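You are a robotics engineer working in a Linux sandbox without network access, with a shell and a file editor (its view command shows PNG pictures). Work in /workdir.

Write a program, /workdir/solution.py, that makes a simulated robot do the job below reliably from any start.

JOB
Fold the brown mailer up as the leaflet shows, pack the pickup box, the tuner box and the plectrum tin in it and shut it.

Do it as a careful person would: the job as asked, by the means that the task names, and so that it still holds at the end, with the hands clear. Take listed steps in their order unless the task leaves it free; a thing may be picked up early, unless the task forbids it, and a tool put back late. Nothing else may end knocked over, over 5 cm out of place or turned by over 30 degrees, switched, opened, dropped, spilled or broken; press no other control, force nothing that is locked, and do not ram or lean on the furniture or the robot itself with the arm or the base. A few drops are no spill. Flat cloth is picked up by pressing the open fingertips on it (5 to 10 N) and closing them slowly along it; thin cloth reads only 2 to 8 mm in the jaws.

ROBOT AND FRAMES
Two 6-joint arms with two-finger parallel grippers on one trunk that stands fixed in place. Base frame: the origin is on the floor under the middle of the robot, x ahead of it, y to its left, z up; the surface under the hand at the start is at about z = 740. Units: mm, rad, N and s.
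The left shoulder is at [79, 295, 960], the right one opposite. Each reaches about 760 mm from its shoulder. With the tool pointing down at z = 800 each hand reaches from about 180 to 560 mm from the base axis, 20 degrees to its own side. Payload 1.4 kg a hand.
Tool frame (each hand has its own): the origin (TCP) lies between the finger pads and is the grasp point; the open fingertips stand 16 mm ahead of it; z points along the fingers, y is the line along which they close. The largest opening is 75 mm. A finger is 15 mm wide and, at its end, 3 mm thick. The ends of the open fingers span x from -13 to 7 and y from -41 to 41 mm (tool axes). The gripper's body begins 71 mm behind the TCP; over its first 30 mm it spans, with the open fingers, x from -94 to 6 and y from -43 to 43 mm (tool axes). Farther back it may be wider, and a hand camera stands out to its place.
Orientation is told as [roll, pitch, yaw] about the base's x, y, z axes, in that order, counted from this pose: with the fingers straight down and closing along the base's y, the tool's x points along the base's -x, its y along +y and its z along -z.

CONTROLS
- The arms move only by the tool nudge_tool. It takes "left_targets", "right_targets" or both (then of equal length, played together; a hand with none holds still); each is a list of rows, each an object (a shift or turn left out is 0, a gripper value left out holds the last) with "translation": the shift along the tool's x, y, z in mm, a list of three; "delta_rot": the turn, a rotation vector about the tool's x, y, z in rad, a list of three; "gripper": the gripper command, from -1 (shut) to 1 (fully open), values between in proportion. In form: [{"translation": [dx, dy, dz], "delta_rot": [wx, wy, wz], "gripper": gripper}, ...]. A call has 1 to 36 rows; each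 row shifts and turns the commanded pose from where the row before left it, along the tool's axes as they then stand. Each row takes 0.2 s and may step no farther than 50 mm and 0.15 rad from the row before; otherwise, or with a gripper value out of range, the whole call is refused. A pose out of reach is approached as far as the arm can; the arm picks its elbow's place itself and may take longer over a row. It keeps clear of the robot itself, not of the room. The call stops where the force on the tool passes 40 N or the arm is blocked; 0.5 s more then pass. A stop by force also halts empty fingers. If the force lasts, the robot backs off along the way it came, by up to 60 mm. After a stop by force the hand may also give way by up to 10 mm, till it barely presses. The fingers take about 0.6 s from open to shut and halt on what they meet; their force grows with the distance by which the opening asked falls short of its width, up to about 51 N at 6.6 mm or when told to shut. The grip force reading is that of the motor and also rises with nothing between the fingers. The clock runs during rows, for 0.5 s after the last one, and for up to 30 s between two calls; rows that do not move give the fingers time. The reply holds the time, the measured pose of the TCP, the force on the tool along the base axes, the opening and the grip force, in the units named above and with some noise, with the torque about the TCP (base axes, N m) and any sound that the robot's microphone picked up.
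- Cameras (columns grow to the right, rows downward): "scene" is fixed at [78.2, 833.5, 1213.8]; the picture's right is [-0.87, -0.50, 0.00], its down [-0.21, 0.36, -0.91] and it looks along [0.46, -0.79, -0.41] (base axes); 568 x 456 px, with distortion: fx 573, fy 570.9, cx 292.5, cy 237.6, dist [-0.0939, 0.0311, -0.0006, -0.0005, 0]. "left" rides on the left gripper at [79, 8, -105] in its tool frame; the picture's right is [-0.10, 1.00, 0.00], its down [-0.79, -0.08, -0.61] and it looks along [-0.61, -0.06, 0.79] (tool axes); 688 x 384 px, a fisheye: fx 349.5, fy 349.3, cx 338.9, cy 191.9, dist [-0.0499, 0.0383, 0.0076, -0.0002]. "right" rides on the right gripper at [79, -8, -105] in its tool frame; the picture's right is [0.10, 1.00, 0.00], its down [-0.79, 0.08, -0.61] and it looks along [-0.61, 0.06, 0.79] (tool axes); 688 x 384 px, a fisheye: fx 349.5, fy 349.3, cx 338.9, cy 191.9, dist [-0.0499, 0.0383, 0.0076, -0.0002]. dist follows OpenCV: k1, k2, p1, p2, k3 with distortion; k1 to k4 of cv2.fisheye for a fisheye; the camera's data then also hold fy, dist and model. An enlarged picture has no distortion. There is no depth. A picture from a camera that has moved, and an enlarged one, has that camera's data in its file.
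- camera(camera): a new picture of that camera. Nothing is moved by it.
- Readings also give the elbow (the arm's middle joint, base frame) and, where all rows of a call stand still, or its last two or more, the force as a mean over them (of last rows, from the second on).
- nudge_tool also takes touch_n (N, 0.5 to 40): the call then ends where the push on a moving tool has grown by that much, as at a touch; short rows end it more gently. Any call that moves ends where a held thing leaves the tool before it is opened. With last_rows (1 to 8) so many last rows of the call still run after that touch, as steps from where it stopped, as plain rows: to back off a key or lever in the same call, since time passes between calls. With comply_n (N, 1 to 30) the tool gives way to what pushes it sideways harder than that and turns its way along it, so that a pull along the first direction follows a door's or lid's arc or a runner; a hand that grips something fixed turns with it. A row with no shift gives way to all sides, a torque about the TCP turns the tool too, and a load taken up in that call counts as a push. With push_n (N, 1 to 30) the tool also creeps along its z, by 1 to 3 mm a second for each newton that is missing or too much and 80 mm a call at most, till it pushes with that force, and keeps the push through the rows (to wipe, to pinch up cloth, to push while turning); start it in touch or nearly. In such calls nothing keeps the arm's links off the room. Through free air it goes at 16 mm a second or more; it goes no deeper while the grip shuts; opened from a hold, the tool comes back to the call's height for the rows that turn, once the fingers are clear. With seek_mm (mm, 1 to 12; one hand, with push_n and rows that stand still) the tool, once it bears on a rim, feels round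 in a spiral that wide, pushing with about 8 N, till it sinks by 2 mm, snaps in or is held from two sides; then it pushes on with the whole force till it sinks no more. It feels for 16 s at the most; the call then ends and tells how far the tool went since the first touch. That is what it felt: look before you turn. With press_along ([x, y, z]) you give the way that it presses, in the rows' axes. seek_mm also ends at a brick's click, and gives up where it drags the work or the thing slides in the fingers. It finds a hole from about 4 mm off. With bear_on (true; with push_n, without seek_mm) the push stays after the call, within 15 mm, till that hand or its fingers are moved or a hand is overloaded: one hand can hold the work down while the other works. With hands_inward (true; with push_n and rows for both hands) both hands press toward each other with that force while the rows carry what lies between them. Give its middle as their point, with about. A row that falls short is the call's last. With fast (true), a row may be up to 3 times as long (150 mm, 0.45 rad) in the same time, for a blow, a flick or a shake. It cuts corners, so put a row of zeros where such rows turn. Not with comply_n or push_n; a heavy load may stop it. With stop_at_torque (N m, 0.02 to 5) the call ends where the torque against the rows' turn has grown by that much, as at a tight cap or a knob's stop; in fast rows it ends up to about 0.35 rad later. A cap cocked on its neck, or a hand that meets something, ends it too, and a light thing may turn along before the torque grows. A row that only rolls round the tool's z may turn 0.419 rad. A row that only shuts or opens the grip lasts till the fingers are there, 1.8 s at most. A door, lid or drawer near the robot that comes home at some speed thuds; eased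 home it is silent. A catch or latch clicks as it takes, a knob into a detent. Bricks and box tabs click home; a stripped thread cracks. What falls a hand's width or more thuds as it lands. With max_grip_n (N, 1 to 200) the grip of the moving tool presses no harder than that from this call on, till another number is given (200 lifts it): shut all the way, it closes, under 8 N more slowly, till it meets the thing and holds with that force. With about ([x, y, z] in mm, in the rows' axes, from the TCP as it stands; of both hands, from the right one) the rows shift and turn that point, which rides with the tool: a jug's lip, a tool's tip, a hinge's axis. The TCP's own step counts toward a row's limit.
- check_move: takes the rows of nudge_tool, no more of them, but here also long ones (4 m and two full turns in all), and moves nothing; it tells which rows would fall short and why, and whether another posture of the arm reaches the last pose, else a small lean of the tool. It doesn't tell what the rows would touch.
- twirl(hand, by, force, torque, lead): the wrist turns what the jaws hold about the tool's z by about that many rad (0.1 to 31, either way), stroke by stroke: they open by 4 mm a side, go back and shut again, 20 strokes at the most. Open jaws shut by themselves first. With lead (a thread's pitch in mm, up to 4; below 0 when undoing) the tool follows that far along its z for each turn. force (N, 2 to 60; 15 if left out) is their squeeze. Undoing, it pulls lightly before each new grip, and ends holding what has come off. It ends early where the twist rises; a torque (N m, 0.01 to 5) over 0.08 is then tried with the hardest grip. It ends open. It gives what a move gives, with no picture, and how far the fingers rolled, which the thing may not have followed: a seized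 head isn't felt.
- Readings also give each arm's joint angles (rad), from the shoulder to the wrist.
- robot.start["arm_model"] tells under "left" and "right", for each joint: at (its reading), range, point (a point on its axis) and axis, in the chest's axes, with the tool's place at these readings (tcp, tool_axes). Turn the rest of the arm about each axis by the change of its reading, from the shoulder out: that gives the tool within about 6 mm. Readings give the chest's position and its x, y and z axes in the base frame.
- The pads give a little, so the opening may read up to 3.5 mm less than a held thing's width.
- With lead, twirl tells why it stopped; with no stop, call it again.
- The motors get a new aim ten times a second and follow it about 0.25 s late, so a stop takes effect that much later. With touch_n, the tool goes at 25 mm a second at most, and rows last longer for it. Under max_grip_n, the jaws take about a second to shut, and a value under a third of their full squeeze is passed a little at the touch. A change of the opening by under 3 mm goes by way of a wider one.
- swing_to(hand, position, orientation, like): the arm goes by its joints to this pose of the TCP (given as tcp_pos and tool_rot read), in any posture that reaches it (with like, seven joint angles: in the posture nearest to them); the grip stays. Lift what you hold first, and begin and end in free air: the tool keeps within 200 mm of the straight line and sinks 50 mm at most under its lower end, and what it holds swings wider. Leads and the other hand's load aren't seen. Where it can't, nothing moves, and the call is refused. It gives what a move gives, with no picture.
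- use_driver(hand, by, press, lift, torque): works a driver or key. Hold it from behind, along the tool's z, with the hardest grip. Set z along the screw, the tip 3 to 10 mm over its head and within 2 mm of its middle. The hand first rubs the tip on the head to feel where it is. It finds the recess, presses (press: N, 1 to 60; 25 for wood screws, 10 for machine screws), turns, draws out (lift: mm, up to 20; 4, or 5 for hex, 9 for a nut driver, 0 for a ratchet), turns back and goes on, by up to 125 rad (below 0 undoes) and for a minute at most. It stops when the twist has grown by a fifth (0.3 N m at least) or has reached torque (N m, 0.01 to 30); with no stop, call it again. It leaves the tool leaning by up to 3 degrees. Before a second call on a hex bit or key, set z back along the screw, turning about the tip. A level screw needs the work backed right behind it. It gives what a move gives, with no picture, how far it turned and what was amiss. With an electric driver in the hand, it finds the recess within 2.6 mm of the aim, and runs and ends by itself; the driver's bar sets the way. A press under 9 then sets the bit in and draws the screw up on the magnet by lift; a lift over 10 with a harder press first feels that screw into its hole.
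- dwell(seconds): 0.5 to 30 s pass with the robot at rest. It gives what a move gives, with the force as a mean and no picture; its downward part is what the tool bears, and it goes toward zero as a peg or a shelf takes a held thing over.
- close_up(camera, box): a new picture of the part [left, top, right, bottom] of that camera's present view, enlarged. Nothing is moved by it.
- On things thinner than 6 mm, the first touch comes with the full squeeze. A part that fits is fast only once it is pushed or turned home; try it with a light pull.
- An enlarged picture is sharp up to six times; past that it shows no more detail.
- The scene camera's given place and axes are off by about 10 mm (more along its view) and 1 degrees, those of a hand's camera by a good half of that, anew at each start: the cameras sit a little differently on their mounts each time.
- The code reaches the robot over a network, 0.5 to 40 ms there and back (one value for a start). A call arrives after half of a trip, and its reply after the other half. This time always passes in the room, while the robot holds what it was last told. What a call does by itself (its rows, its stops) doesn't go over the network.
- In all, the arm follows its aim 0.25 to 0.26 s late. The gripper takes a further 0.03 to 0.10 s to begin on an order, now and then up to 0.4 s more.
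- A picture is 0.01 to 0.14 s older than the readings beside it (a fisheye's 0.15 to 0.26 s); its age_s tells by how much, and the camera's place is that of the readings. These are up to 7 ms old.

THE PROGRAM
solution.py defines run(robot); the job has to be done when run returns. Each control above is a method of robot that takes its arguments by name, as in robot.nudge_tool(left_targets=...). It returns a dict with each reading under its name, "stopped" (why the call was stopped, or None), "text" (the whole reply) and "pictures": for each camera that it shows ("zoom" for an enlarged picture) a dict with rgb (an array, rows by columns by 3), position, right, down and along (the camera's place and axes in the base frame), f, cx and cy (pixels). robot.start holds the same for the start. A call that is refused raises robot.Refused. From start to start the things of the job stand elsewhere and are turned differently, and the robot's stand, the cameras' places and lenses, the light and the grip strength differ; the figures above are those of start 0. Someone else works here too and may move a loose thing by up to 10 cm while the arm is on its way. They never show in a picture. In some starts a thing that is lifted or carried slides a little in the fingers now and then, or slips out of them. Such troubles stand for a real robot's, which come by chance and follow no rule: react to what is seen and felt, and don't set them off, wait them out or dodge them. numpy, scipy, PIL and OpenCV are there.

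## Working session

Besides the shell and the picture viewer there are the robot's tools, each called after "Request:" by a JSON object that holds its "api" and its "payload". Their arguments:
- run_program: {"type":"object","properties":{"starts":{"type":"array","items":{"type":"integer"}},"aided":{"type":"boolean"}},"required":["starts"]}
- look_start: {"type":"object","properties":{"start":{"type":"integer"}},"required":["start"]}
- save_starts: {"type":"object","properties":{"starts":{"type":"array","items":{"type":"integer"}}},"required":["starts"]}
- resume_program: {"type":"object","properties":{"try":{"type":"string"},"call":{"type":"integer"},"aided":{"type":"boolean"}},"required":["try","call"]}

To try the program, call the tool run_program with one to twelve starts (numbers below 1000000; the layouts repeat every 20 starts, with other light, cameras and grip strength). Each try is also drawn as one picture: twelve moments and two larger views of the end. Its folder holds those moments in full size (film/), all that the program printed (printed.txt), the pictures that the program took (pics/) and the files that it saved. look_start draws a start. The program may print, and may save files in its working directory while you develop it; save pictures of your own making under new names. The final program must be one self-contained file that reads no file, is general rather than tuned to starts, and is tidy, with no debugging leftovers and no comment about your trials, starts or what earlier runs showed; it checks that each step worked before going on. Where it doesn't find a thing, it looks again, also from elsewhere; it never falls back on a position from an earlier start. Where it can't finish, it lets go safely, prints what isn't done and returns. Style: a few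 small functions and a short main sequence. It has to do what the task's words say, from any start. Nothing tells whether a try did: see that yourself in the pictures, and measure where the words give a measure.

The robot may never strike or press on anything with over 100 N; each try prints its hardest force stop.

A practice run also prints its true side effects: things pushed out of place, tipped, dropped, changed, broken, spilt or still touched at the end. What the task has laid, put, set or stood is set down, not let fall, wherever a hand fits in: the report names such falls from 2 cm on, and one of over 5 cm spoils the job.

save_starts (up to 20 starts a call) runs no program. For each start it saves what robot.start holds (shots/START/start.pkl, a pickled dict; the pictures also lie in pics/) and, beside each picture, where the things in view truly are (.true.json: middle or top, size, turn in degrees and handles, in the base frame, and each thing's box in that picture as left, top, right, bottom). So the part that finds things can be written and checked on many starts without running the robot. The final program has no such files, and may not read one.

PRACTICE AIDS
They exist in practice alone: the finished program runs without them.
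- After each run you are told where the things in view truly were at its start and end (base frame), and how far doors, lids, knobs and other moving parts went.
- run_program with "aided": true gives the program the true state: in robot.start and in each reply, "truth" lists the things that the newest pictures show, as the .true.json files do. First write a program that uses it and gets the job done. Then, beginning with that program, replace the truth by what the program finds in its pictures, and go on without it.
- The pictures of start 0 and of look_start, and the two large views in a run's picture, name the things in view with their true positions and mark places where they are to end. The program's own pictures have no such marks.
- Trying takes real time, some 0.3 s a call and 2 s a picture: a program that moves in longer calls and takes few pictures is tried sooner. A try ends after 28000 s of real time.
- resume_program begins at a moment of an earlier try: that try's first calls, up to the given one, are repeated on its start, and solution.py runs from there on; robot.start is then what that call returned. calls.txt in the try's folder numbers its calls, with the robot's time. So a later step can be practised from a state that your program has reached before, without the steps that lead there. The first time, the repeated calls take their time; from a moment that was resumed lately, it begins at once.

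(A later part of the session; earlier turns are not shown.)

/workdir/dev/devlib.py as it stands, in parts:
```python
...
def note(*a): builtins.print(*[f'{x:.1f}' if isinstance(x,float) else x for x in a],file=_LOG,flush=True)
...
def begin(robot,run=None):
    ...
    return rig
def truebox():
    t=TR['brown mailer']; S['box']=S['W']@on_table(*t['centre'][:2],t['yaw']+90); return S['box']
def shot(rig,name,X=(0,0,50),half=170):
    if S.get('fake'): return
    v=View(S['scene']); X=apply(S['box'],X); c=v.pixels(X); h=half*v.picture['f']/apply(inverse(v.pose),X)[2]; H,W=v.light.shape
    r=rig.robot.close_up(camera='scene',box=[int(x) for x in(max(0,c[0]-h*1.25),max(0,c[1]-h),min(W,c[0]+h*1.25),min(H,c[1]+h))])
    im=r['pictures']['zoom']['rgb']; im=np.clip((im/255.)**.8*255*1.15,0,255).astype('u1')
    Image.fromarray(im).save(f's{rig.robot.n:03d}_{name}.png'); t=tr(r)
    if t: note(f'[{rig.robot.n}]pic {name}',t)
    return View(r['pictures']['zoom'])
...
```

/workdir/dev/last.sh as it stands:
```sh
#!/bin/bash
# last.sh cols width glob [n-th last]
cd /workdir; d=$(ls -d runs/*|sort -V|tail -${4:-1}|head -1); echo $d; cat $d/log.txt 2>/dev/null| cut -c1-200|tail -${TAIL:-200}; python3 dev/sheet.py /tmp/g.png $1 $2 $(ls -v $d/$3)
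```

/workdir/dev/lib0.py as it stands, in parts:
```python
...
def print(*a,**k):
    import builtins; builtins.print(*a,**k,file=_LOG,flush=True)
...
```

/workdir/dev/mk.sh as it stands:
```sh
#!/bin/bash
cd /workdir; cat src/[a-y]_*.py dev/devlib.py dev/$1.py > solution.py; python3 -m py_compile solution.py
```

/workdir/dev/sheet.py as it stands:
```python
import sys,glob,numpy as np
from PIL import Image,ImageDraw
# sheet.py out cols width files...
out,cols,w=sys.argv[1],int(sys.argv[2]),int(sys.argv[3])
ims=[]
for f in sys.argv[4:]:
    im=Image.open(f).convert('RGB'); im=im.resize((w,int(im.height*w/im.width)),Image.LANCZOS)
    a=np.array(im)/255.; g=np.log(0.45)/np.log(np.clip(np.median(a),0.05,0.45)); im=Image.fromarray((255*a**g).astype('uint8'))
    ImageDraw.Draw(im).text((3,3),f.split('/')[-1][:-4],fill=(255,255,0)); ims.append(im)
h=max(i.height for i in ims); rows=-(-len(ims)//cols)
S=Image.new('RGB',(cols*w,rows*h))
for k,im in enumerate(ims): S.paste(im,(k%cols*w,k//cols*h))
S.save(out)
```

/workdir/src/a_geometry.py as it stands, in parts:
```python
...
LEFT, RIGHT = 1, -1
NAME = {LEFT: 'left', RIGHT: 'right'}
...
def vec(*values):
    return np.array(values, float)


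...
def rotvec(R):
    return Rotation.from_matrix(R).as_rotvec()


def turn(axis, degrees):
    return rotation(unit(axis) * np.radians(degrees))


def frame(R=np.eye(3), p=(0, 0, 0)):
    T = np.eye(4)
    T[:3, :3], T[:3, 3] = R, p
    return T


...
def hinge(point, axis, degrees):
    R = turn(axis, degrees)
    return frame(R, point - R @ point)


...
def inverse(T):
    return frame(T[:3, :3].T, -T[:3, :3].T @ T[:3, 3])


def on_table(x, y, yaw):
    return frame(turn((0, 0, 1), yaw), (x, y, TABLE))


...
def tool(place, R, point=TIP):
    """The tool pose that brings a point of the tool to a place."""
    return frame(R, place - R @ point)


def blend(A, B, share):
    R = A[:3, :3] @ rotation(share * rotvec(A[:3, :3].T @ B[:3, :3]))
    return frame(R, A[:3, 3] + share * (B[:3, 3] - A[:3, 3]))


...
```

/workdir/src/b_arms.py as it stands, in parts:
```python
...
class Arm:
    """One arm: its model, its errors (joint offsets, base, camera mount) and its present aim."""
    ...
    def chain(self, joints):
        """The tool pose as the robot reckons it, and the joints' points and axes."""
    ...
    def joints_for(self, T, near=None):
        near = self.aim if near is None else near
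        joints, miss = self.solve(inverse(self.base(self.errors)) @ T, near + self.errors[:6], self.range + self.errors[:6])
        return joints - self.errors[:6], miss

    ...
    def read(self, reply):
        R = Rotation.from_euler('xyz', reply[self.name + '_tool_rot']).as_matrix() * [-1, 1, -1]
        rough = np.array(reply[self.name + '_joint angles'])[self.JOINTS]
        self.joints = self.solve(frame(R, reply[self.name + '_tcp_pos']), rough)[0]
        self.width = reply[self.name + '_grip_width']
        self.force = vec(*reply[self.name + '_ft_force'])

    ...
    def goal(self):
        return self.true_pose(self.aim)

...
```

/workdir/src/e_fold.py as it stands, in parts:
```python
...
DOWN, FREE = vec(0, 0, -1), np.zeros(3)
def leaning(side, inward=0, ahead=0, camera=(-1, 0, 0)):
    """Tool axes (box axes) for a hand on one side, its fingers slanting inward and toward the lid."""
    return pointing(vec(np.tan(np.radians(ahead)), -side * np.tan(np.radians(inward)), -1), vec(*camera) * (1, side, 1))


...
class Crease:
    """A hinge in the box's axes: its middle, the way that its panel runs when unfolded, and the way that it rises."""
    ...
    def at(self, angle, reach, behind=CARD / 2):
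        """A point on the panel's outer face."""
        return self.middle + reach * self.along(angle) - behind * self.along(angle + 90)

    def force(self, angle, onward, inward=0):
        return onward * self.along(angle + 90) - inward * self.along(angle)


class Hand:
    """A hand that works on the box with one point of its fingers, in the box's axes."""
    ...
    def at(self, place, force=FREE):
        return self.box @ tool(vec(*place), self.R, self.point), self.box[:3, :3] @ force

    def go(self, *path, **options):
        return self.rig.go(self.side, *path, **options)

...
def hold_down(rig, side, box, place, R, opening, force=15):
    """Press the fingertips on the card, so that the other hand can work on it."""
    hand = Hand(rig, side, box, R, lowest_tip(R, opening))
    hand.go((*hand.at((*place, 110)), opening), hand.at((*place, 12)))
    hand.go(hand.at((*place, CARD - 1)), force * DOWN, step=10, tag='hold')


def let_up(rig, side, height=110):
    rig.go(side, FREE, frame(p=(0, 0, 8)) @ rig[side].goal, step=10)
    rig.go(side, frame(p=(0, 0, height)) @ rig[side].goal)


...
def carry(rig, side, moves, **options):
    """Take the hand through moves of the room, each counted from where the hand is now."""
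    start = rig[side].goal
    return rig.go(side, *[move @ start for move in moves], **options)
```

View /tmp/g.png

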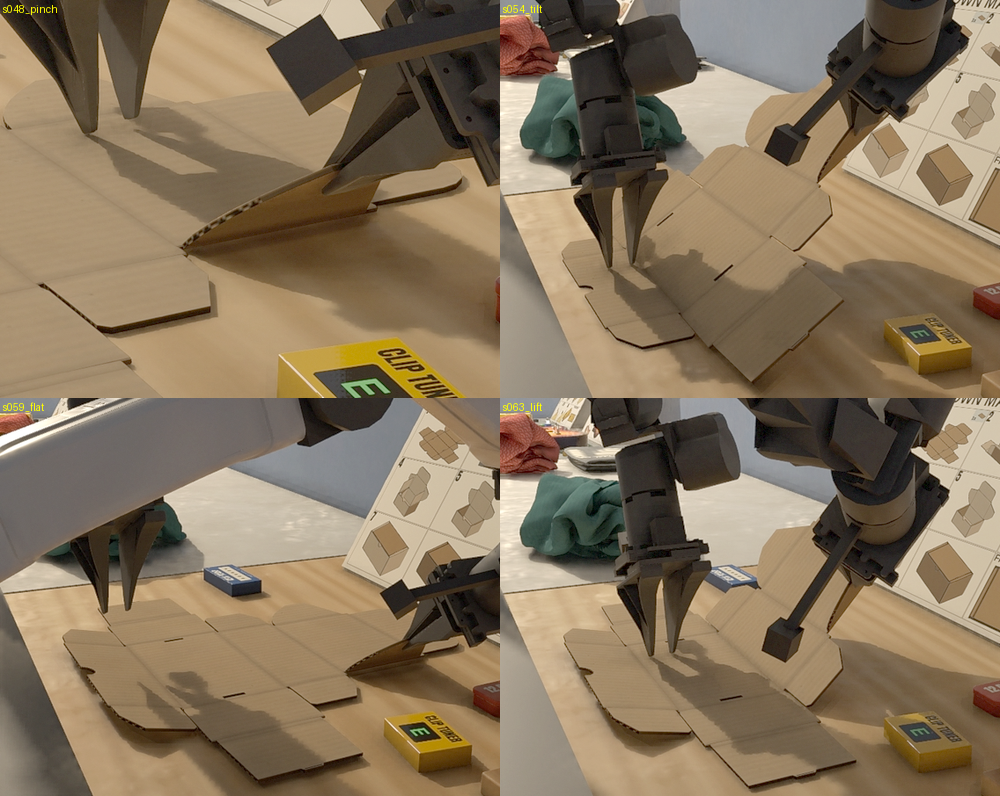

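```bash
cd /workdir
cat > dev/e14.py <<'EOF'
def swing(B,u,a): return B@hinge(vec(u,0,1.5),(0,-1,0),a)@inverse(B)
def run(robot):
    rig=begin(robot,'029_start4'); B=truebox(); s=RIGHT
    carry(rig,s,[swing(B,51.5,a) for a in (10,20,30,40)],step=20,tag='lift')
    shot(rig,'lift',(60,0,80),200)
    carry(rig,s,[swing(B,51.5,-a) for a in (10,20,30,40,50)],step=20,tag='rest')
    rig.go(s,20,rig[s].goal@frame(p=(0,0,-40)),step=15,tag='let')
    shot(rig,'let',(60,0,80),200); B=truebox()
    h=Hand(rig,s,B,leaning(s,45,0),(4,0,16)); c=Crease((51.5,0,1.5),(1,0,0))
    h.go((*h.at(c.at(25,62)+(0,s*175,30)),0),h.at(c.at(12,62)+(0,s*150,0)),h.at(c.at(12,62)+(0,s*110,0)),step=25,tag='under')
    for a,r,v,t in ((30,60,85,.5),(50,56,65,1.5),(70,55,65,2),(90,55,65,2.5),(105,55,65,3),(120,55,65,4),(135,55,65,5),(142,55,65,7)):
        h.go(h.at(c.at(a,r)+(0,s*v,0),c.force(a,t)),step=12,tag=f'a{a}'); note('  ',h.place)
        if a in(50,105,142): shot(rig,'fold',(40,0,90),170)
    h.go(h.at(c.at(135,55)+(0,s*65,0)),*[h.at(c.at(a,55)+(0,s*65,0)) for a in (110,85,60)],h.at(c.at(60,55)+(0,s*160,40)),step=20,tag='off')
    shot(rig,'off',(60,0,90),170)
EOF
dev/mk.sh e14; python3 dev/fake.py 029_start4 62
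```

```text
[63]lift r:30,-99,136 e-0,-0,-0 F0,0,0 w0     FAR 3 right [363.  -85.6 870.2] 24.1 [ 0.5  0.3  2.9 -1.5  1.3 -0.1]
dry run done [75]off r:84,-160,88 e-0,-0,0 
```

```bash
cd /workdir; sed -i 's/for a in (10,20,30,40)\]/for a in (10,22)]/; s/for a in (10,20,30,40,50)\]/for a in (10,20,30,40)]/' dev/e14.py; dev/mk.sh e14; python3 dev/fake.py 029_start4 62; python3 - <<'EOF'
import pickle,numpy as np
st=pickle.load(open('/workdir/shots/4/start.pkl','rb'))
print(np.array(st['arm_model']['right']['range']))
EOF
```

```text
dry run done [75]off r:84,-160,88 e-0,-0,0 
[[-2.58309  3.01942]
 [-1.53589  2.05949]
 [ 0.       0.     ]
 [ 0.03491  3.05433]
 [-1.53589  1.53589]
 [ 0.03491  3.10669]
 [-2.05949  2.05949]]
```

Request:
{"api": "resume_program", "payload": {"try": "029_start4", "call": 26, "aided": true}}

```text
start 4: the program crashed; ended at 45 s after 0 calls; force stops 0; side effects: none; picture: runs/030_start4/film.png
truly, at the start (base frame, mm): brown mailer middle [350.0, 23.0, 741.0], turned -88.0 degrees; pickup box middle [485.0, 279.0, 749.0], turned 94.0 degrees; brown mailer inside top [354.0, 23.0, 743.0], turned -88.0 degrees; tuner box middle [460.0, -209.0, 748.0], turned -97.0 degrees; plectrum tin middle [578.0, -170.0, 748.0], turned 2.0 degrees; brown mailer right inner wall middle [355.0, -173.0, 741.0], turned to -0.0 degrees (shut 90.0, open 0.0); brown mailer right wall top middle [354.0, -137.0, 741.0], turned to -0.0 degrees (shut 90.0, open 0.0); brown mailer right outer wall middle [353.0, -99.0, 741.0], turned to -0.0 degrees (shut 90.0, open 0.0); red plug middle [383.0, -325.0, 747.0], turned -90.0 degrees; brown mailer right front ear middle [269.0, -87.0, 741.0], turned to -0.0 degrees (shut 90.0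, open 0.0); brown mailer right back ear middle [437.0, -82.0, 741.0], turned to 0.0 degrees (shut 90.0, open 0.0); brown mailer left front ear middle [263.0, 128.0, 741.0], turned to -0.0 degrees (shut 90.0, open 0.0); red patch lead middle [284.0, -355.0, 743.0]; brown mailer front wall middle [265.0, 21.0, 741.0], turned to 0.0 degrees (shut 90.0, open 0.0); red plug middle [383.0, -385.0, 747.0], turned -90.0 degrees; brown mailer left outer wall middle [346.0, 146.0, 741.0], turned to -0.0 degrees (shut 90.0, open 0.0)
truly, at the end (base frame, mm): brown mailer middle [350.0, 23.0, 741.0], turned -88.0 degrees; pickup box middle [485.0, 279.0, 749.0], turned 94.0 degrees; brown mailer inside top [354.0, 23.0, 743.0], turned -88.0 degrees; tuner box middle [460.0, -209.0, 748.0], turned -97.0 degrees; plectrum tin middle [578.0, -170.0, 748.0], turned 2.0 degrees; brown mailer right outer wall middle [353.0, -99.0, 741.0], turned to -0.0 degrees (shut 90.0, open 0.0); brown mailer right back ear middle [437.0, -82.0, 741.0], turned to 0.0 degrees (shut 90.0, open 0.0); brown mailer right wall top middle [354.0, -137.0, 741.0], turned to -0.0 degrees (shut 90.0, open 0.0); brown mailer right inner wall middle [355.0, -173.0, 741.0], turned to -0.0 degrees (shut 90.0, open 0.0); brown mailer right front ear middle [269.0, -87.0, 741.0], turned to -0.0 degrees (shut 90.0, open 0.0); brown mailer back wall middle [435.0, 26.0, 741.0], turned to -0.0 degrees (shut 90.0, open 0.0); brown mailer right lid wing middle [521.0, -74.0, 741.0], turned to 0.0 degrees (shut 90.0, open 0.0); brown mailer front wall middle [265.0, 21.0, 741.0], turned to 0.0 degrees (shut 90.0, open 0.0); brown mailer lid middle [519.0, 28.0, 741.0], turned to -0.0 degrees (shut 90.0, open 0.0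); brown mailer left back ear middle [431.0, 133.0, 741.0], turned to 0.0 degrees (shut 90.0, open 0.0); brown mailer left outer wall middle [346.0, 146.0, 741.0], turned to -0.0 degrees (shut 90.0, open 0.0)
truly, parts that move: brown mailer right inner wall turns from 90 (shut) to 0 (open) degrees: -0 at the start, -0 to -0 on the way, -0 at the end; brown mailer right wall top turns from 90 (shut) to 0 (open) degrees: -0 at the start, -0 to -0 on the way, -0 at the end; brown mailer right outer wall turns from 90 (shut) to 0 (open) degrees: -0 at the start, -0 to -0 on the way, -0 at the end; brown mailer right front ear turns from 90 (shut) to 0 (open) degrees: -0 at the start, -0 to -0 on the way, -0 at the end; brown mailer right back ear turns from 90 (shut) to 0 (open) degrees: 0 at the start, 0 to 0 on the way, 0 at the end; brown mailer left front ear turns from 90 (shut) to 0 (open) degrees: -0 at the start, -0 to -0 on the way, -0 at the end; brown mailer front wall turns from 90 (shut) to 0 (open) degrees: 0 at the start, 0 to 0 on the way, 0 at the end; brown mailer left outer wall turns from 90 (shut) to 0 (open) degrees: -0 at the start, -0 to -0 on the way, -0 at the end
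Traceback (most recent call last):
  File "solution.py", line 651, in run
    rig=begin(robot,'029_start4'); B=truebox(); s=RIGHT
                                     ~~~~~~~^^
  File "solution.py", line 625, in truebox
    t=TR['brown mailer']; S['box']=S['W']@on_table(*t['centre'][:2],t['yaw']+90); return S['box']
                                   ~^^^^^
KeyError: 'W'
```

```bash
cd /workdir; tail -3 runs/029_start4/calls.txt | cut -c1-150; sed -i "s/^def truebox():/def truebox():\n    S.setdefault('W',S['box']@inverse(on_table(350,23,2)))/" dev/devlib.py; dev/mk.sh e14; python3 dev/fake.py 029_start4 62
```

```text
61 105.3 s nudge_tool
62 107.9 s nudge_tool
63 107.9 s close_up
dry run done [75]off r:84,-160,88 e-0,-0,0 
```

Request:
{"api": "resume_program", "payload": {"try": "029_start4", "call": 62, "aided": true}}

```text
start 4: the program ran to its end; ended at 129 s after 19 calls; force stops 0; side effects: parts mailer is still touched; picture: runs/031_start4/film.png
truly, at the start (base frame, mm): brown mailer middle [350.0, 23.0, 741.0], turned -88.0 degrees; pickup box middle [485.0, 279.0, 749.0], turned 94.0 degrees; brown mailer inside top [354.0, 23.0, 743.0], turned -88.0 degrees; tuner box middle [460.0, -209.0, 748.0], turned -97.0 degrees; plectrum tin middle [578.0, -170.0, 748.0], turned 2.0 degrees; brown mailer right inner wall middle [355.0, -173.0, 741.0], turned to -0.0 degrees (shut 90.0, open 0.0); brown mailer right wall top middle [354.0, -137.0, 741.0], turned to -0.0 degrees (shut 90.0, open 0.0); brown mailer right outer wall middle [353.0, -99.0, 741.0], turned to -0.0 degrees (shut 90.0, open 0.0); red plug middle [383.0, -325.0, 747.0], turned -90.0 degrees; brown mailer right front ear middle [269.0, -87.0, 741.0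], turned to -0.0 degrees (shut 90.0, open 0.0); brown mailer right back ear middle [437.0, -82.0, 741.0], turned to 0.0 degrees (shut 90.0, open 0.0); brown mailer left front ear middle [263.0, 128.0, 741.0], turned to -0.0 degrees (shut 90.0, open 0.0); red patch lead middle [284.0, -355.0, 743.0]; brown mailer front wall middle [265.0, 21.0, 741.0], turned to 0.0 degrees (shut 90.0, open 0.0); red plug middle [383.0, -385.0, 747.0], turned -90.0 degrees; brown mailer left outer wall middle [346.0, 146.0, 741.0], turned to -0.0 degrees (shut 90.0, open 0.0)
truly, at the end (base frame, mm): brown mailer middle [350.0, 25.0, 741.0], turned -90.0 degrees; pickup box middle [485.0, 279.0, 749.0], turned 94.0 degrees; brown mailer inside top [354.0, 25.0, 743.0], turned -90.0 degrees; tuner box middle [460.0, -209.0, 748.0], turned -97.0 degrees; plectrum tin middle [578.0, -170.0, 748.0], turned 2.0 degrees; brown mailer front wall middle [266.0, 24.0, 749.0], turned to 13.6 degrees (shut 90.0, open 0.0); brown mailer left outer wall middle [349.0, 147.0, 742.0], turned to 0.6 degrees (shut 90.0, open 0.0); brown mailer left front ear middle [266.0, 132.0, 749.0], turned to 0.9 degrees (shut 90.0, open 0.0); brown mailer right back ear middle [431.0, -82.0, 756.0], turned to 1.0 degrees (shut 90.0, open 0.0); brown mailer right lid wing middle [506.0, -74.0, 798.0], turned to 22.9 degrees (shut 90.0, open 0.0); brown mailer left wall top middle [349.0, 185.0, 742.0], turned to 0.0 degrees (shut 90.0, open 0.0); brown mailer back wall middle [432.0, 25.0, 756.0], turned to 24.9 degrees (shut 90.0, open 0.0); brown mailer left back ear middle [430.0, 133.0, 756.0], turned to 1.3 degrees (shut 90.0, open 0.0); brown mailer right wall top middle [351.0, -135.0, 742.0], turned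 to -0.0 degrees (shut 90.0, open 0.0); brown mailer right inner wall middle [351.0, -171.0, 742.0], turned to -0.0 degrees (shut 90.0, open 0.0); brown mailer right outer wall middle [351.0, -98.0, 742.0], turned to 0.3 degrees (shut 90.0, open 0.0)
truly, parts that move: brown mailer right inner wall turns from 90 (shut) to 0 (open) degrees: -0 at the start, -0 to -0 on the way, -0 at the end; brown mailer right wall top turns from 90 (shut) to 0 (open) degrees: -0 at the start, -0 to -0 on the way, -0 at the end; brown mailer right outer wall turns from 90 (shut) to 0 (open) degrees: -0 at the start, -0 to 0.5 on the way, 0.3 at the end; brown mailer right front ear turns from 90 (shut) to 0 (open) degrees: -0 at the start, -0 to -0 on the way, 0 at the end; brown mailer right back ear turns from 90 (shut) to 0 (open) degrees: 0 at the start, 0 to 14.5 on the way, 1 at the end; brown mailer left front ear turns from 90 (shut) to 0 (open) degrees: -0 at the start, -0 to 0.9 on the way, 0.9 at the end; brown mailer front wall turns from 90 (shut) to 0 (open) degrees: 0 at the start, 0 to 34.1 on the way, 13.6 at the end; brown mailer left outer wall turns from 90 (shut) to 0 (open) degrees: -0 at the start, -0 to 3.9 on the way, 0.6 at the end
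```

```bash
cd /workdir; dev/last.sh 3 420 's[0-9]*.png'
```

```text
runs/031_start4
resumed 62
[63]lift r:72,-105,124 e4,-4,-7 F2,1,-3 w2 bm@349,23,742,0,0 bw=65
[65]rest r:144,-103,87 e-4,-2,-2 F-4,0,-1 w2 bm@350,23,741,0,0 bw=30 l=0
[66]let r:135,-127,112 e2,2,-2 F3,0,-2 w20 rlw=23 bw=26
[68]under r:117,-112,16 e1,-2,3 F4,1,-2 w0 
[69]a30 r:116,-93,26 e7,-8,-4 F1,-3,-1 w0 rbe=2 rlw=31 bw=28
   [111.6 -93.3  26.1]
[70]a50 r:113,-86,36 e19,-20,-7 F5,-7,-0 w0 bm@351,24,741,1,0 rbe=5 rlw=39 bw=35 l=-5
   [109.  -85.7  35.7]
[72]a70 r:105,-86,45 e27,-20,-7 F1,-4,-1 w0 rbe=9 bw=44 l=-12
   [100.6 -85.8  44.4]
[73]a90 r:97,-85,51 e38,-20,-5 F8,-6,-0 w0 rbe=13 bw=51 l=-16
   [ 93.4 -85.1  50.4]
[74]a105 r:91,-85,54 e46,-19,-1 F6,-7,1 w0 bm@351,25,741,1,0 bw=57
   [ 87.2 -84.8  53.4]
[76]a120 r:87,-85,56 e55,-19,6 F11,-8,4 w0 bm@350,25,741,1,0 rbe=14 bw=60
   [ 83.1 -84.6  54.9]
[77]a135 r:88,-84,53 e67,-19,12 F11,-10,9 w0 rbe=13 bw=58 l=-11
   [ 83.9 -84.   52.1]
[78]a142 r:88,-84,50 e71,-19,13 F12,-10,10 w0 bw=55 l=-6
   [ 84.5 -84.1  49.1]
[80]off r:86,-160,88 e2,0,-1 F2,1,-1 w0 bm@350,25,741,0,0 rbe=1 rlw=23 bw=25
```

View /tmp/g.png

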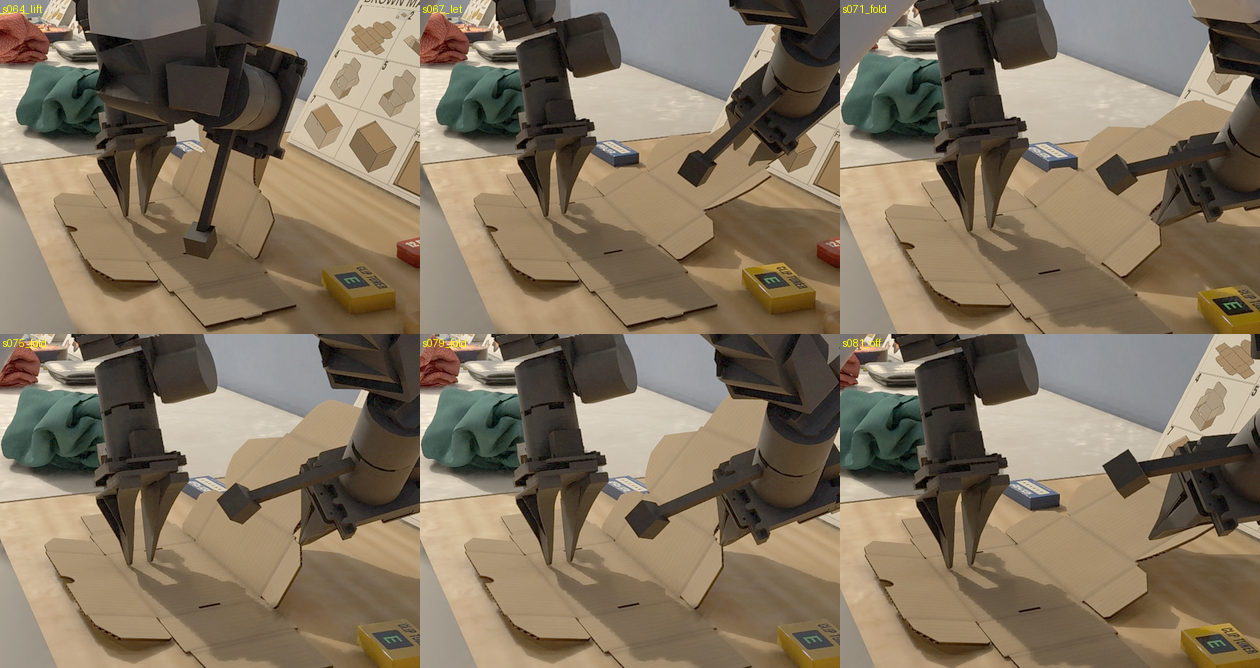

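```bash
cd /workdir; cat > dev/e14.py <<'EOF'
def run(robot):
    rig=begin(robot,'029_start4'); B=truebox(); s=RIGHT; c=Crease((51.5,0,1.5),(1,0,0))
    def lid(wall,tilt): return B@frame(turn((0,-1,0),tilt),c.at(wall,67.8,0))
    G=inverse(lid(50,50))@rig[s].goal
    for wall,tilt,f in ((65,62,1),(80,70,2),(95,74,2.5),(110,76,3),(125,78,3.5),(135,80,4),(142,80,5)):
        rig.go(s,(lid(wall,tilt)@G,B[:3,:3]@c.force(wall,f)),step=12,tag=f'a{wall}')
        if wall in(110,142): shot(rig,'fold',(40,0,90),170)
    rig.go(s,*[(lid(w,t)@G,FREE) for w,t in ((120,76),(100,72),(75,60))],step=15,tag='back')
    rig.go(s,20,rig[s].goal@frame(p=(0,0,-40)),step=15,tag='let')
    shot(rig,'off',(60,0,90),170)
EOF
dev/mk.sh e14; python3 dev/fake.py 029_start4 62
```

```text
[67]a125 r:-17,-101,101 e-19,-1,-22 F0,0,0 w0     FAR 2 right [337.5 -85.4 863.8] 9.0 [ 0.5  0.3  3.  -1.5  1.3  0. ]
[68]a135 r:-31,-104,89 e-22,-4,-27 F0,0,0 w0     FAR 2 right [326.2 -85.4 855.4] 16.7 [ 0.6  0.3  3.  -1.5  1.4  0. ]
[69]a142 r:-38,-105,78 e-24,-5,-32 F0,0,0 w0     FAR 2 right [320.7 -85.3 849.2] 19.6 [ 0.6  0.3  3.  -1.5  1.4  0. ]
[70]back r:79,-100,131 e-0,-0,0 F0,0,0 w0     FAR 2 right [344.9 -85.5 867.7] 3.4 [ 0.5  0.3  2.9 -1.5  1.3  0. ]
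dry run done [71]let r:55,-129,146 e-0,-0,0
```

```bash
cd /workdir; cat > dev/e14.py <<'EOF'
def run(robot):
    rig=begin(robot,'029_start4'); B=truebox(); s=RIGHT; c=Crease((51.5,0,1.5),(1,0,0))
    def lid(wall,tilt,wing): return B@frame(turn((0,-1,0),tilt),c.at(wall,67.8,0))@hinge(vec(0,s*77.1,0),(s,0,0),wing)
    G=inverse(lid(50,50,45))@rig[s].goal
    for wall,tilt,wing,f in ((65,62,42,1),(80,70,36,2),(95,74,30,2.5),(110,76,25,3),(125,78,22,3.5),(135,80,22,4),(142,80,22,5)):
        rig.go(s,(lid(wall,tilt,wing)@G,B[:3,:3]@c.force(wall,f)),step=12,tag=f'a{wall}')
        if wall in(110,142): shot(rig,'fold',(40,0,90),170)
    rig.go(s,*[(lid(w,t,22)@G,FREE) for w,t in ((120,76),(100,72),(75,60))],step=15,tag='back')
    rig.go(s,20,rig[s].goal@frame(p=(0,0,-40)),step=15,tag='let')
    shot(rig,'off',(60,0,90),170)
EOF
dev/mk.sh e14; python3 dev/fake.py 029_start4 62
```

```text
[67]a125 r:-7,-106,107 e-20,2,-12 F0,0,0 w0     FAR 2 right [353.5 -96.3 860.4] 5.7 [ 0.2  0.5  2.8 -1.5  0.6 -0.1]
[68]a135 r:-20,-107,97 e-22,1,-15 F0,0,0 w0     FAR 2 right [342.2 -96.2 852.6] 11.0 [ 0.2  0.5  2.8 -1.5  0.6 -0.1]
[69]a142 r:-29,-109,86 e-26,-0,-20 F0,0,0 w0     FAR 2 right [336.7 -96.2 846.4] 13.3 [ 0.2  0.5  2.8 -1.5  0.6 -0.1]
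[70]back r:88,-108,126 e-0,-0,-0 F0,0,0 w0     FAR 1 right [360.7 -96.3 863.7] 2.1 [ 0.2  0.5  2.7 -1.5  0.6 -0. ]
dry run done [71]let r:77,-145,133 e-0,-0,-
```

```bash
cd /workdir; cat > dev/off.py <<'EOF'
"""offline helpers: exec(open('dev/off.py').read())"""
import pickle,glob,os,sys,numpy as np
for f in sorted(glob.glob('/workdir/src/[a-y]_*.py')): exec(compile(open(f).read(),f,'exec'))
np.set_printoptions(precision=2,suppress=True,linewidth=200)
def note(*a): pass
def far(*a): pass
def peek(*a): pass
S={'fake':1}
def start(i): return pickle.load(open(f'/workdir/shots/{i}/start.pkl','rb'))
ARMS={s:Arm(s,start(4)) for s in (1,-1)}
def margin(s,T,near=None):
    a=ARMS[s]; q=a.at if near is None else near
    for k in (.33,.66,1): q,miss=a.joints_for(blend(a.home,T,k),q)
    m=np.minimum(q-a.range[0],a.range[1]-q)
    return (f'{m.min():.2f}j{m.argmin()}' if miss<1 else f'  x{min(miss,99):2.0f} '),q
EOF
cat > /tmp/t.py <<'EOF'
exec(open('/workdir/dev/off.py').read())
s=-1; c=Crease((51.5,0,1.5),(1,0,0))
for bx in (350,385):
  B=on_table(bx,0,0)
  def lid(wall,tilt,wing): return B@frame(turn((0,-1,0),tilt),c.at(wall,67.8,0))@hinge(vec(0,s*77.1,0),(s,0,0),wing)
  G=inverse(lid(0,0,45))@B@tool(vec(177,s*104,28.5),leaning(s,45))
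  for wall in (110,142,160):
    print(bx,'wall',wall,' wing 10 25 45 60 75')
    for tilt in (50,60,70,80,90): print(tilt,*[margin(s,lid(wall,tilt,w)@G)[0] for w in (10,25,45,60,75)])
EOF
python3 /tmp/t.py
```

```text
350 wall 110  wing 10 25 45 60 75
50 0.11j4 0.42j4 0.43j2 0.43j2 0.53j2
60 0.11j4 0.43j4 0.26j2 0.25j2 0.35j2
70 0.11j4 0.23j3 0.12j2 0.09j2 0.19j2
80 0.02j3   x 4    x10    x 8  0.00j3
90   x 5    x18    x31    x32    x26 
350 wall 142  wing 10 25 45 60 75
50 0.11j4 0.42j4 0.28j2 0.29j2 0.41j2
60 0.11j4 0.31j2 0.13j2 0.12j2 0.24j2
70 0.11j3 0.00j3   x 2    x 3  0.10j2
80   x 3    x13    x26    x35    x 8 
90   x 9    x27    x46    x45    x32 
350 wall 160  wing 10 25 45 60 75
50 0.11j4 0.39j2 0.23j2 0.23j2 0.35j2
60 0.11j4 0.20j3 0.08j2 0.07j2 0.19j2
70 0.00j3   x 6    x11    x10  0.07j2
80   x 6    x19    x34    x34    x13 
90   x12    x32    x99    x99    x35 
385 wall 110  wing 10 25 45 60 75
50 0.11j4 0.41j4 0.57j2 0.56j2 0.64j2
60 0.11j4 0.42j4 0.40j2 0.37j2 0.45j2
70 0.11j4 0.32j3 0.26j2 0.21j2 0.28j2
80 0.11j4 0.00j3   x 6    x 5  0.04j3
90   x 3    x13    x27    x29    x24 
385 wall 142  wing 10 25 45 60 75
50 0.11j4 0.41j4 0.42j2 0.41j2 0.51j2
60 0.11j4 0.43j4 0.26j2 0.24j2 0.33j2
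70 0.11j4 0.12j3 0.07j3 0.10j2 0.18j2
80 0.00j3   x 8    x17    x16    x 7 
90   x 7    x22    x38    x40    x32 
385 wall 160  wing 10 25 45 60 75
50 0.11j4 0.42j4 0.37j2 0.35j2 0.45j2
60 0.11j4 0.33j3 0.22j2 0.19j2 0.28j2
70 0.11j4 0.00j3   x 5  0.00j3 0.15j2
80   x 3    x14    x25    x24    x13 
90   x 9    x27    x47    x48    x37 
```

```bash
cd /workdir; sed -i 's/for wall,tilt,wing,f in .*/for wall,tilt,wing,f in ((65,58,42,1),(80,62,36,2),(95,62,33,2.5),(110,62,30,3),(125,62,30,3.5),(135,62,30,4),(142,62,30,5)):/; s/lid(w,t,22)@G,FREE) for w,t in ((120,76),(100,72),(75,60))/lid(w,t,30)@G,FREE) for w,t in ((120,60),(100,55),(75,45))/' dev/e14.py; dev/mk.sh e14; python3 dev/fake.py 029_start4 62
```

```text
dry run done [71]let r:87,-141,136 e-0,-0,0
```

Request:
{"api": "resume_program", "payload": {"try": "029_start4", "call": 62, "aided": true}}

```text
start 4: the program ran to its end; ended at 119 s after 12 calls; force stops 0; side effects: parts mailer is still touched; picture: runs/032_start4/film.png
truly, at the start (base frame, mm): brown mailer middle [350.0, 23.0, 741.0], turned -88.0 degrees; pickup box middle [485.0, 279.0, 749.0], turned 94.0 degrees; brown mailer inside top [354.0, 23.0, 743.0], turned -88.0 degrees; tuner box middle [460.0, -209.0, 748.0], turned -97.0 degrees; plectrum tin middle [578.0, -170.0, 748.0], turned 2.0 degrees; brown mailer right inner wall middle [355.0, -173.0, 741.0], turned to -0.0 degrees (shut 90.0, open 0.0); brown mailer right wall top middle [354.0, -137.0, 741.0], turned to -0.0 degrees (shut 90.0, open 0.0); brown mailer right outer wall middle [353.0, -99.0, 741.0], turned to -0.0 degrees (shut 90.0, open 0.0); red plug middle [383.0, -325.0, 747.0], turned -90.0 degrees; brown mailer right front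 ear middle [269.0, -87.0, 741.0], turned to -0.0 degrees (shut 90.0, open 0.0); brown mailer right back ear middle [437.0, -82.0, 741.0], turned to 0.0 degrees (shut 90.0, open 0.0); brown mailer left front ear middle [263.0, 128.0, 741.0], turned to -0.0 degrees (shut 90.0, open 0.0); red patch lead middle [284.0, -355.0, 743.0]; brown mailer front wall middle [265.0, 21.0, 741.0], turned to 0.0 degrees (shut 90.0, open 0.0); red plug middle [383.0, -385.0, 747.0], turned -90.0 degrees; brown mailer left outer wall middle [346.0, 146.0, 741.0], turned to -0.0 degrees (shut 90.0, open 0.0)
truly, at the end (base frame, mm): brown mailer middle [346.0, 22.0, 741.0], turned -92.0 degrees; pickup box middle [485.0, 279.0, 749.0], turned 94.0 degrees; brown mailer inside top [350.0, 22.0, 743.0], turned -92.0 degrees; tuner box middle [460.0, -209.0, 748.0], turned -97.0 degrees; plectrum tin middle [578.0, -170.0, 748.0], turned 2.0 degrees; brown mailer front wall middle [262.0, 25.0, 749.0], turned to 13.6 degrees (shut 90.0, open 0.0); brown mailer left outer wall middle [351.0, 144.0, 742.0], turned to 0.8 degrees (shut 90.0, open 0.0); brown mailer left front ear middle [268.0, 133.0, 749.0], turned to 0.9 degrees (shut 90.0, open 0.0); brown mailer right lid wing middle [484.0, -84.0, 817.0], turned to 23.2 degrees (shut 90.0, open 0.0); brown mailer left wall top middle [353.0, 182.0, 742.0], turned to 0.0 degrees (shut 90.0, open 0.0); brown mailer back wall middle [426.0, 19.0, 761.0], turned to 34.8 degrees (shut 90.0, open 0.0); brown mailer left back ear middle [428.0, 126.0, 760.0], turned to 1.3 degrees (shut 90.0, open 0.0); brown mailer right back ear middle [420.0, -89.0, 760.0], turned to 0.1 degrees (shut 90.0, open 0.0); brown mailer left inner wall middle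 [354.0, 218.0, 743.0], turned to 0.0 degrees (shut 90.0, open 0.0); brown mailer right wall top middle [340.0, -138.0, 742.0], turned to -0.0 degrees (shut 90.0, open 0.0); brown mailer right front ear middle [259.0, -82.0, 749.0], turned to 0.0 degrees (shut 90.0, open 0.0)
truly, parts that move: brown mailer right inner wall turns from 90 (shut) to 0 (open) degrees: -0 at the start, -0 to -0 on the way, -0 at the end; brown mailer right wall top turns from 90 (shut) to 0 (open) degrees: -0 at the start, -0 to -0 on the way, -0 at the end; brown mailer right outer wall turns from 90 (shut) to 0 (open) degrees: -0 at the start, -0 to 0.4 on the way, 0.4 at the end; brown mailer right front ear turns from 90 (shut) to 0 (open) degrees: -0 at the start, -0 to -0 on the way, 0 at the end; brown mailer right back ear turns from 90 (shut) to 0 (open) degrees: 0 at the start, 0 to 0.1 on the way, 0.1 at the end; brown mailer left front ear turns from 90 (shut) to 0 (open) degrees: -0 at the start, -0 to 0.9 on the way, 0.9 at the end; brown mailer front wall turns from 90 (shut) to 0 (open) degrees: 0 at the start, 0 to 13.6 on the way, 13.6 at the end; brown mailer left outer wall turns from 90 (shut) to 0 (open) degrees: -0 at the start, -0 to 1.8 on the way, 0.8 at the end
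```

```bash
cd /workdir; dev/last.sh 3 420 's[0-9]*.png'
```

```text
runs/032_start4
resumed 62
[63]a65 r:96,-105,119 e3,-3,-7 F2,0,-3 w2 bm@349,23,742,-1,0 rlw=42 bw=56 l=-0
[64]a80 r:79,-108,126 e4,-4,-5 F3,1,-2 w2 bm@347,22,743,-2,1 rlw=36 bw=65 l=-4
[65]a95 r:69,-112,128 e10,-6,-3 F5,1,-5 w2 bm@345,21,744,-3,1 rlw=32 bw=69 l=-6
[66]a110 r:58,-114,128 e15,-8,1 F5,0,-2 w2 bm@343,20,743,-5,1 rlw=30 bw=73 l=-8
[68]a125 r:48,-117,124 e20,-11,6 F4,-3,1 w2 bm@341,20,741,-5,0 bw=77
[69]a135 r:43,-117,124 e24,-11,12 F6,-4,2 w2 
[70]a142 r:40,-117,123 e27,-11,17 F4,-4,8 w2 l=-5
[72]back r:105,-114,110 e4,-8,-11 F-3,-1,-2 w2 bm@346,22,741,-2,0 rlw=32 bw=54
[73]let r:87,-139,134 e1,2,-2 F-2,0,-0 w20 rlw=23 bw=35
```

View /tmp/g.png

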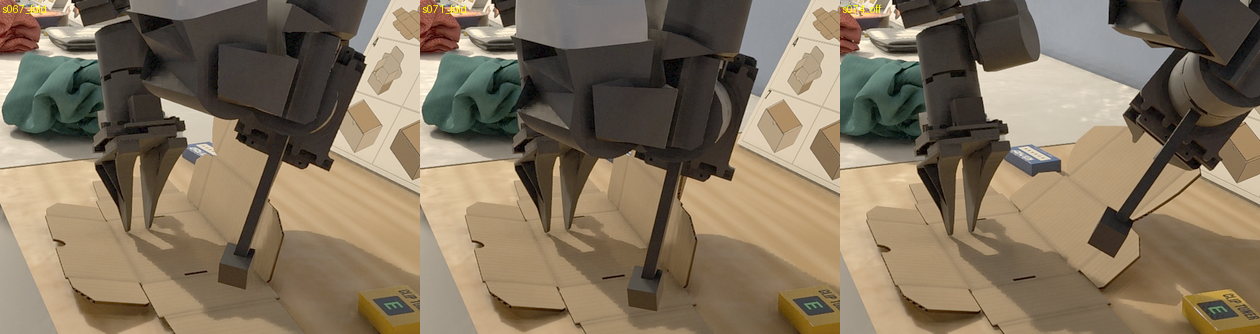

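```bash
cd /workdir
cat >> dev/devlib.py <<'EOF'
def canreach(rig,side,T):
    """ask the controller about a straight move from the present aim"""
    a=rig[side]; q,miss=a.joints_for(T)
    if miss>2: return f'ik{miss:.0f}'
    step=inverse(a.chain(a.sent)[0])@a.chain(q)[0]
    t=rig.robot.check_move(**{NAME[side]+'_targets':[{'translation':step[:3,3].tolist(),'delta_rot':rotvec(step[:3,:3]).tolist()}]})['text']
    import re
    m=re.search(r'row \d+: ([^\n;.]*)',t)
    return m.group(1)[-28:] if m else 'ok'
EOF
cat > dev/e15.py <<'EOF'
def run(robot):
    rig=begin(robot,'014_start4'); s=LEFT
    rig.go(s,tool(vec(400,60,830),leaning(s,15,25,(0,1,0))))
    for x in (315,335,350):
      for lean in (10,25,40):
        note(x,'lean',lean,[canreach(rig,s,tool(vec(x,20,743),leaning(s,lean,a,(0,1,0)))) for a in (35,40,45,50,55)])
EOF
dev/mk.sh e15
```

```text
(no output)
```

Request:
{"api": "resume_program", "payload": {"try": "014_start4", "call": 36}}

```text
start 4: the program ran to its end; ended at 70 s after 46 calls; force stops 0; side effects: none; picture: runs/033_start4/film.png
truly, at the start (base frame, mm): brown mailer middle [350.0, 23.0, 741.0], turned -88.0 degrees; pickup box middle [485.0, 279.0, 749.0], turned 94.0 degrees; brown mailer inside top [354.0, 23.0, 743.0], turned -88.0 degrees; tuner box middle [460.0, -209.0, 748.0], turned -97.0 degrees; plectrum tin middle [578.0, -170.0, 748.0], turned 2.0 degrees; brown mailer right inner wall middle [355.0, -173.0, 741.0], turned to -0.0 degrees (shut 90.0, open 0.0); brown mailer right wall top middle [354.0, -137.0, 741.0], turned to -0.0 degrees (shut 90.0, open 0.0); brown mailer right outer wall middle [353.0, -99.0, 741.0], turned to -0.0 degrees (shut 90.0, open 0.0); red plug middle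 [383.0, -325.0, 747.0], turned -90.0 degrees; brown mailer right front ear middle [269.0, -87.0, 741.0], turned to -0.0 degrees (shut 90.0, open 0.0); brown mailer right back ear middle [437.0, -82.0, 741.0], turned to 0.0 degrees (shut 90.0, open 0.0); brown mailer left front ear middle [263.0, 128.0, 741.0], turned to -0.0 degrees (shut 90.0, open 0.0); red patch lead middle [284.0, -355.0, 743.0]; brown mailer front wall middle [265.0, 21.0, 741.0], turned to 0.0 degrees (shut 90.0, open 0.0); red plug middle [383.0, -385.0, 747.0], turned -90.0 degrees; brown mailer left outer wall middle [346.0, 146.0, 741.0], turned to -0.0 degrees (shut 90.0, open 0.0)
truly, at the end (base frame, mm): brown mailer middle [350.0, 23.0, 741.0], turned -88.0 degrees; pickup box middle [485.0, 279.0, 749.0], turned 94.0 degrees; brown mailer inside top [354.0, 23.0, 743.0], turned -88.0 degrees; tuner box middle [460.0, -209.0, 748.0], turned -97.0 degrees; plectrum tin middle [578.0, -170.0, 748.0], turned 2.0 degrees; brown mailer back wall middle [435.0, 26.0, 741.0], turned to -0.0 degrees (shut 90.0, open 0.0); brown mailer left back ear middle [431.0, 133.0, 741.0], turned to 0.0 degrees (shut 90.0, open 0.0); brown mailer left outer wall middle [346.0, 146.0, 741.0], turned to -0.0 degrees (shut 90.0, open 0.0); brown mailer lid middle [519.0, 28.0, 741.0], turned to -0.0 degrees (shut 90.0, open 0.0); brown mailer left wall top middle [345.0, 183.0, 741.0], turned to -0.0 degrees (shut 90.0, open 0.0); brown mailer left lid wing middle [516.0, 130.0, 741.0], turned to 0.0 degrees (shut 90.0, open 0.0); brown mailer front wall middle [265.0, 21.0, 741.0], turned to 0.0 degrees (shut 90.0, open 0.0); brown mailer left front ear middle [263.0, 128.0, 741.0], turned to -0.0 degrees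 (shut 90.0, open 0.0); brown mailer right back ear middle [437.0, -82.0, 741.0], turned to 0.0 degrees (shut 90.0, open 0.0); brown mailer left inner wall middle [344.0, 219.0, 741.0], turned to -0.0 degrees (shut 90.0, open 0.0); brown mailer right outer wall middle [353.0, -99.0, 741.0], turned to -0.0 degrees (shut 90.0, open 0.0)
truly, parts that move: brown mailer right inner wall turns from 90 (shut) to 0 (open) degrees: -0 at the start, -0 to -0 on the way, -0 at the end; brown mailer right wall top turns from 90 (shut) to 0 (open) degrees: -0 at the start, -0 to -0 on the way, -0 at the end; brown mailer right outer wall turns from 90 (shut) to 0 (open) degrees: -0 at the start, -0 to -0 on the way, -0 at the end; brown mailer right front ear turns from 90 (shut) to 0 (open) degrees: -0 at the start, -0 to -0 on the way, -0 at the end; brown mailer right back ear turns from 90 (shut) to 0 (open) degrees: 0 at the start, 0 to 0 on the way, 0 at the end; brown mailer left front ear turns from 90 (shut) to 0 (open) degrees: -0 at the start, -0 to -0 on the way, -0 at the end; brown mailer front wall turns from 90 (shut) to 0 (open) degrees: 0 at the start, 0 to 0 on the way, 0 at the end; brown mailer left outer wall turns from 90 (shut) to 0 (open) degrees: -0 at the start, -0 to -0 on the way, -0 at the end
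```

```bash
cd /workdir; cat $(ls -d runs/*|sort -V|tail -1)/log.txt
```

```text
resumed 36
315 lean 10 ['ok', 'ok', 'ok', " would meet the robot's body", " would meet the robot's body"]
315 lean 25 ['ok', 'ok', 'ok', " would meet the robot's body", " would meet the robot's body"]
315 lean 40 ['ok', 'ok', 'ok', " would meet the robot's body", " would meet the robot's body"]
335 lean 10 ['ok', 'ok', 'ok', 'ok', " would meet the robot's body"]
335 lean 25 ['ok', 'ok', 'ok', 'ok', " would meet the robot's body"]
335 lean 40 ['ok', 'ok', 'ok', 'ok', " would meet the robot's body"]
350 lean 10 ['ok', 'ok', 'ok', 'ok', 'ok']
350 lean 25 ['ok', 'ok', 'ok', 'ok', 'ok']
350 lean 40 ['ok', 'ok', 'ok', 'ok', " would meet the robot's body"]
```

```bash
cd /workdir; cat > dev/e14.py <<'EOF'
def swing(B,u,a): return B@hinge(vec(u,0,1.5),(0,-1,0),a)@inverse(B)
def run(robot):
    rig=begin(robot,'029_start4'); B=truebox(); s=RIGHT; c=Crease((51.5,0,1.5),(1,0,0))
    carry(rig,s,[swing(B,51.5,a) for a in (10,20)],step=20,tag='lift')
    carry(rig,s,[swing(B,51.5,-a) for a in (10,20,30,42)],step=20,tag='rest')
    let_up(rig,-s,50)
    carry(rig,s,[on_table(380,50,0)@inverse(B)],step=12,tag='carried'); peek(rig,-s); B=truebox()
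    hold_down(rig,-s,B,(-33,0),leaning(-s,20,48,(0,1,0)),0,20)
    rig.go(s,20,rig[s].goal@frame(p=(0,0,-40)),step=15,tag='let')
    shot(rig,'let',(40,0,80),200); B=truebox()
    h=Hand(rig,s,B,leaning(s,45,0),(4,0,16))
    h.go((*h.at(c.at(28,130)+(0,s*185,30)),0),h.at(c.at(20,130)+(0,s*160,0)),h.at(c.at(22,130)+(0,s*110,0)),step=25,tag='under')
    for a,r,v,t in ((35,125,90,.5),(50,110,72,1),(65,90,66,1.3),(80,68,66,2),(95,56,66,2.5),(110,55,66,3),(125,55,66,3.5),(135,55,66,4),(142,55,66,6)):
        h.go(h.at(c.at(a,r)+(0,s*v,0),c.force(a,t)),step=12,tag=f'a{a}'); note('  ',h.place)
        if a in(50,95,125,142): shot(rig,'fold',(20,0,90),170)
    h.go(h.at(c.at(135,55)+(0,s*65,0)),*[h.at(c.at(a,55)+(0,s*65,0)) for a in (110,85,60)],h.at(c.at(60,55)+(0,s*160,40)),step=20,tag='off')
    shot(rig,'off',(60,0,90),170)
EOF
dev/mk.sh e14; python3 dev/fake.py 029_start4 62
```

```text
dry run done [81]off r:84,-160,88 e-0,-0,0 
```

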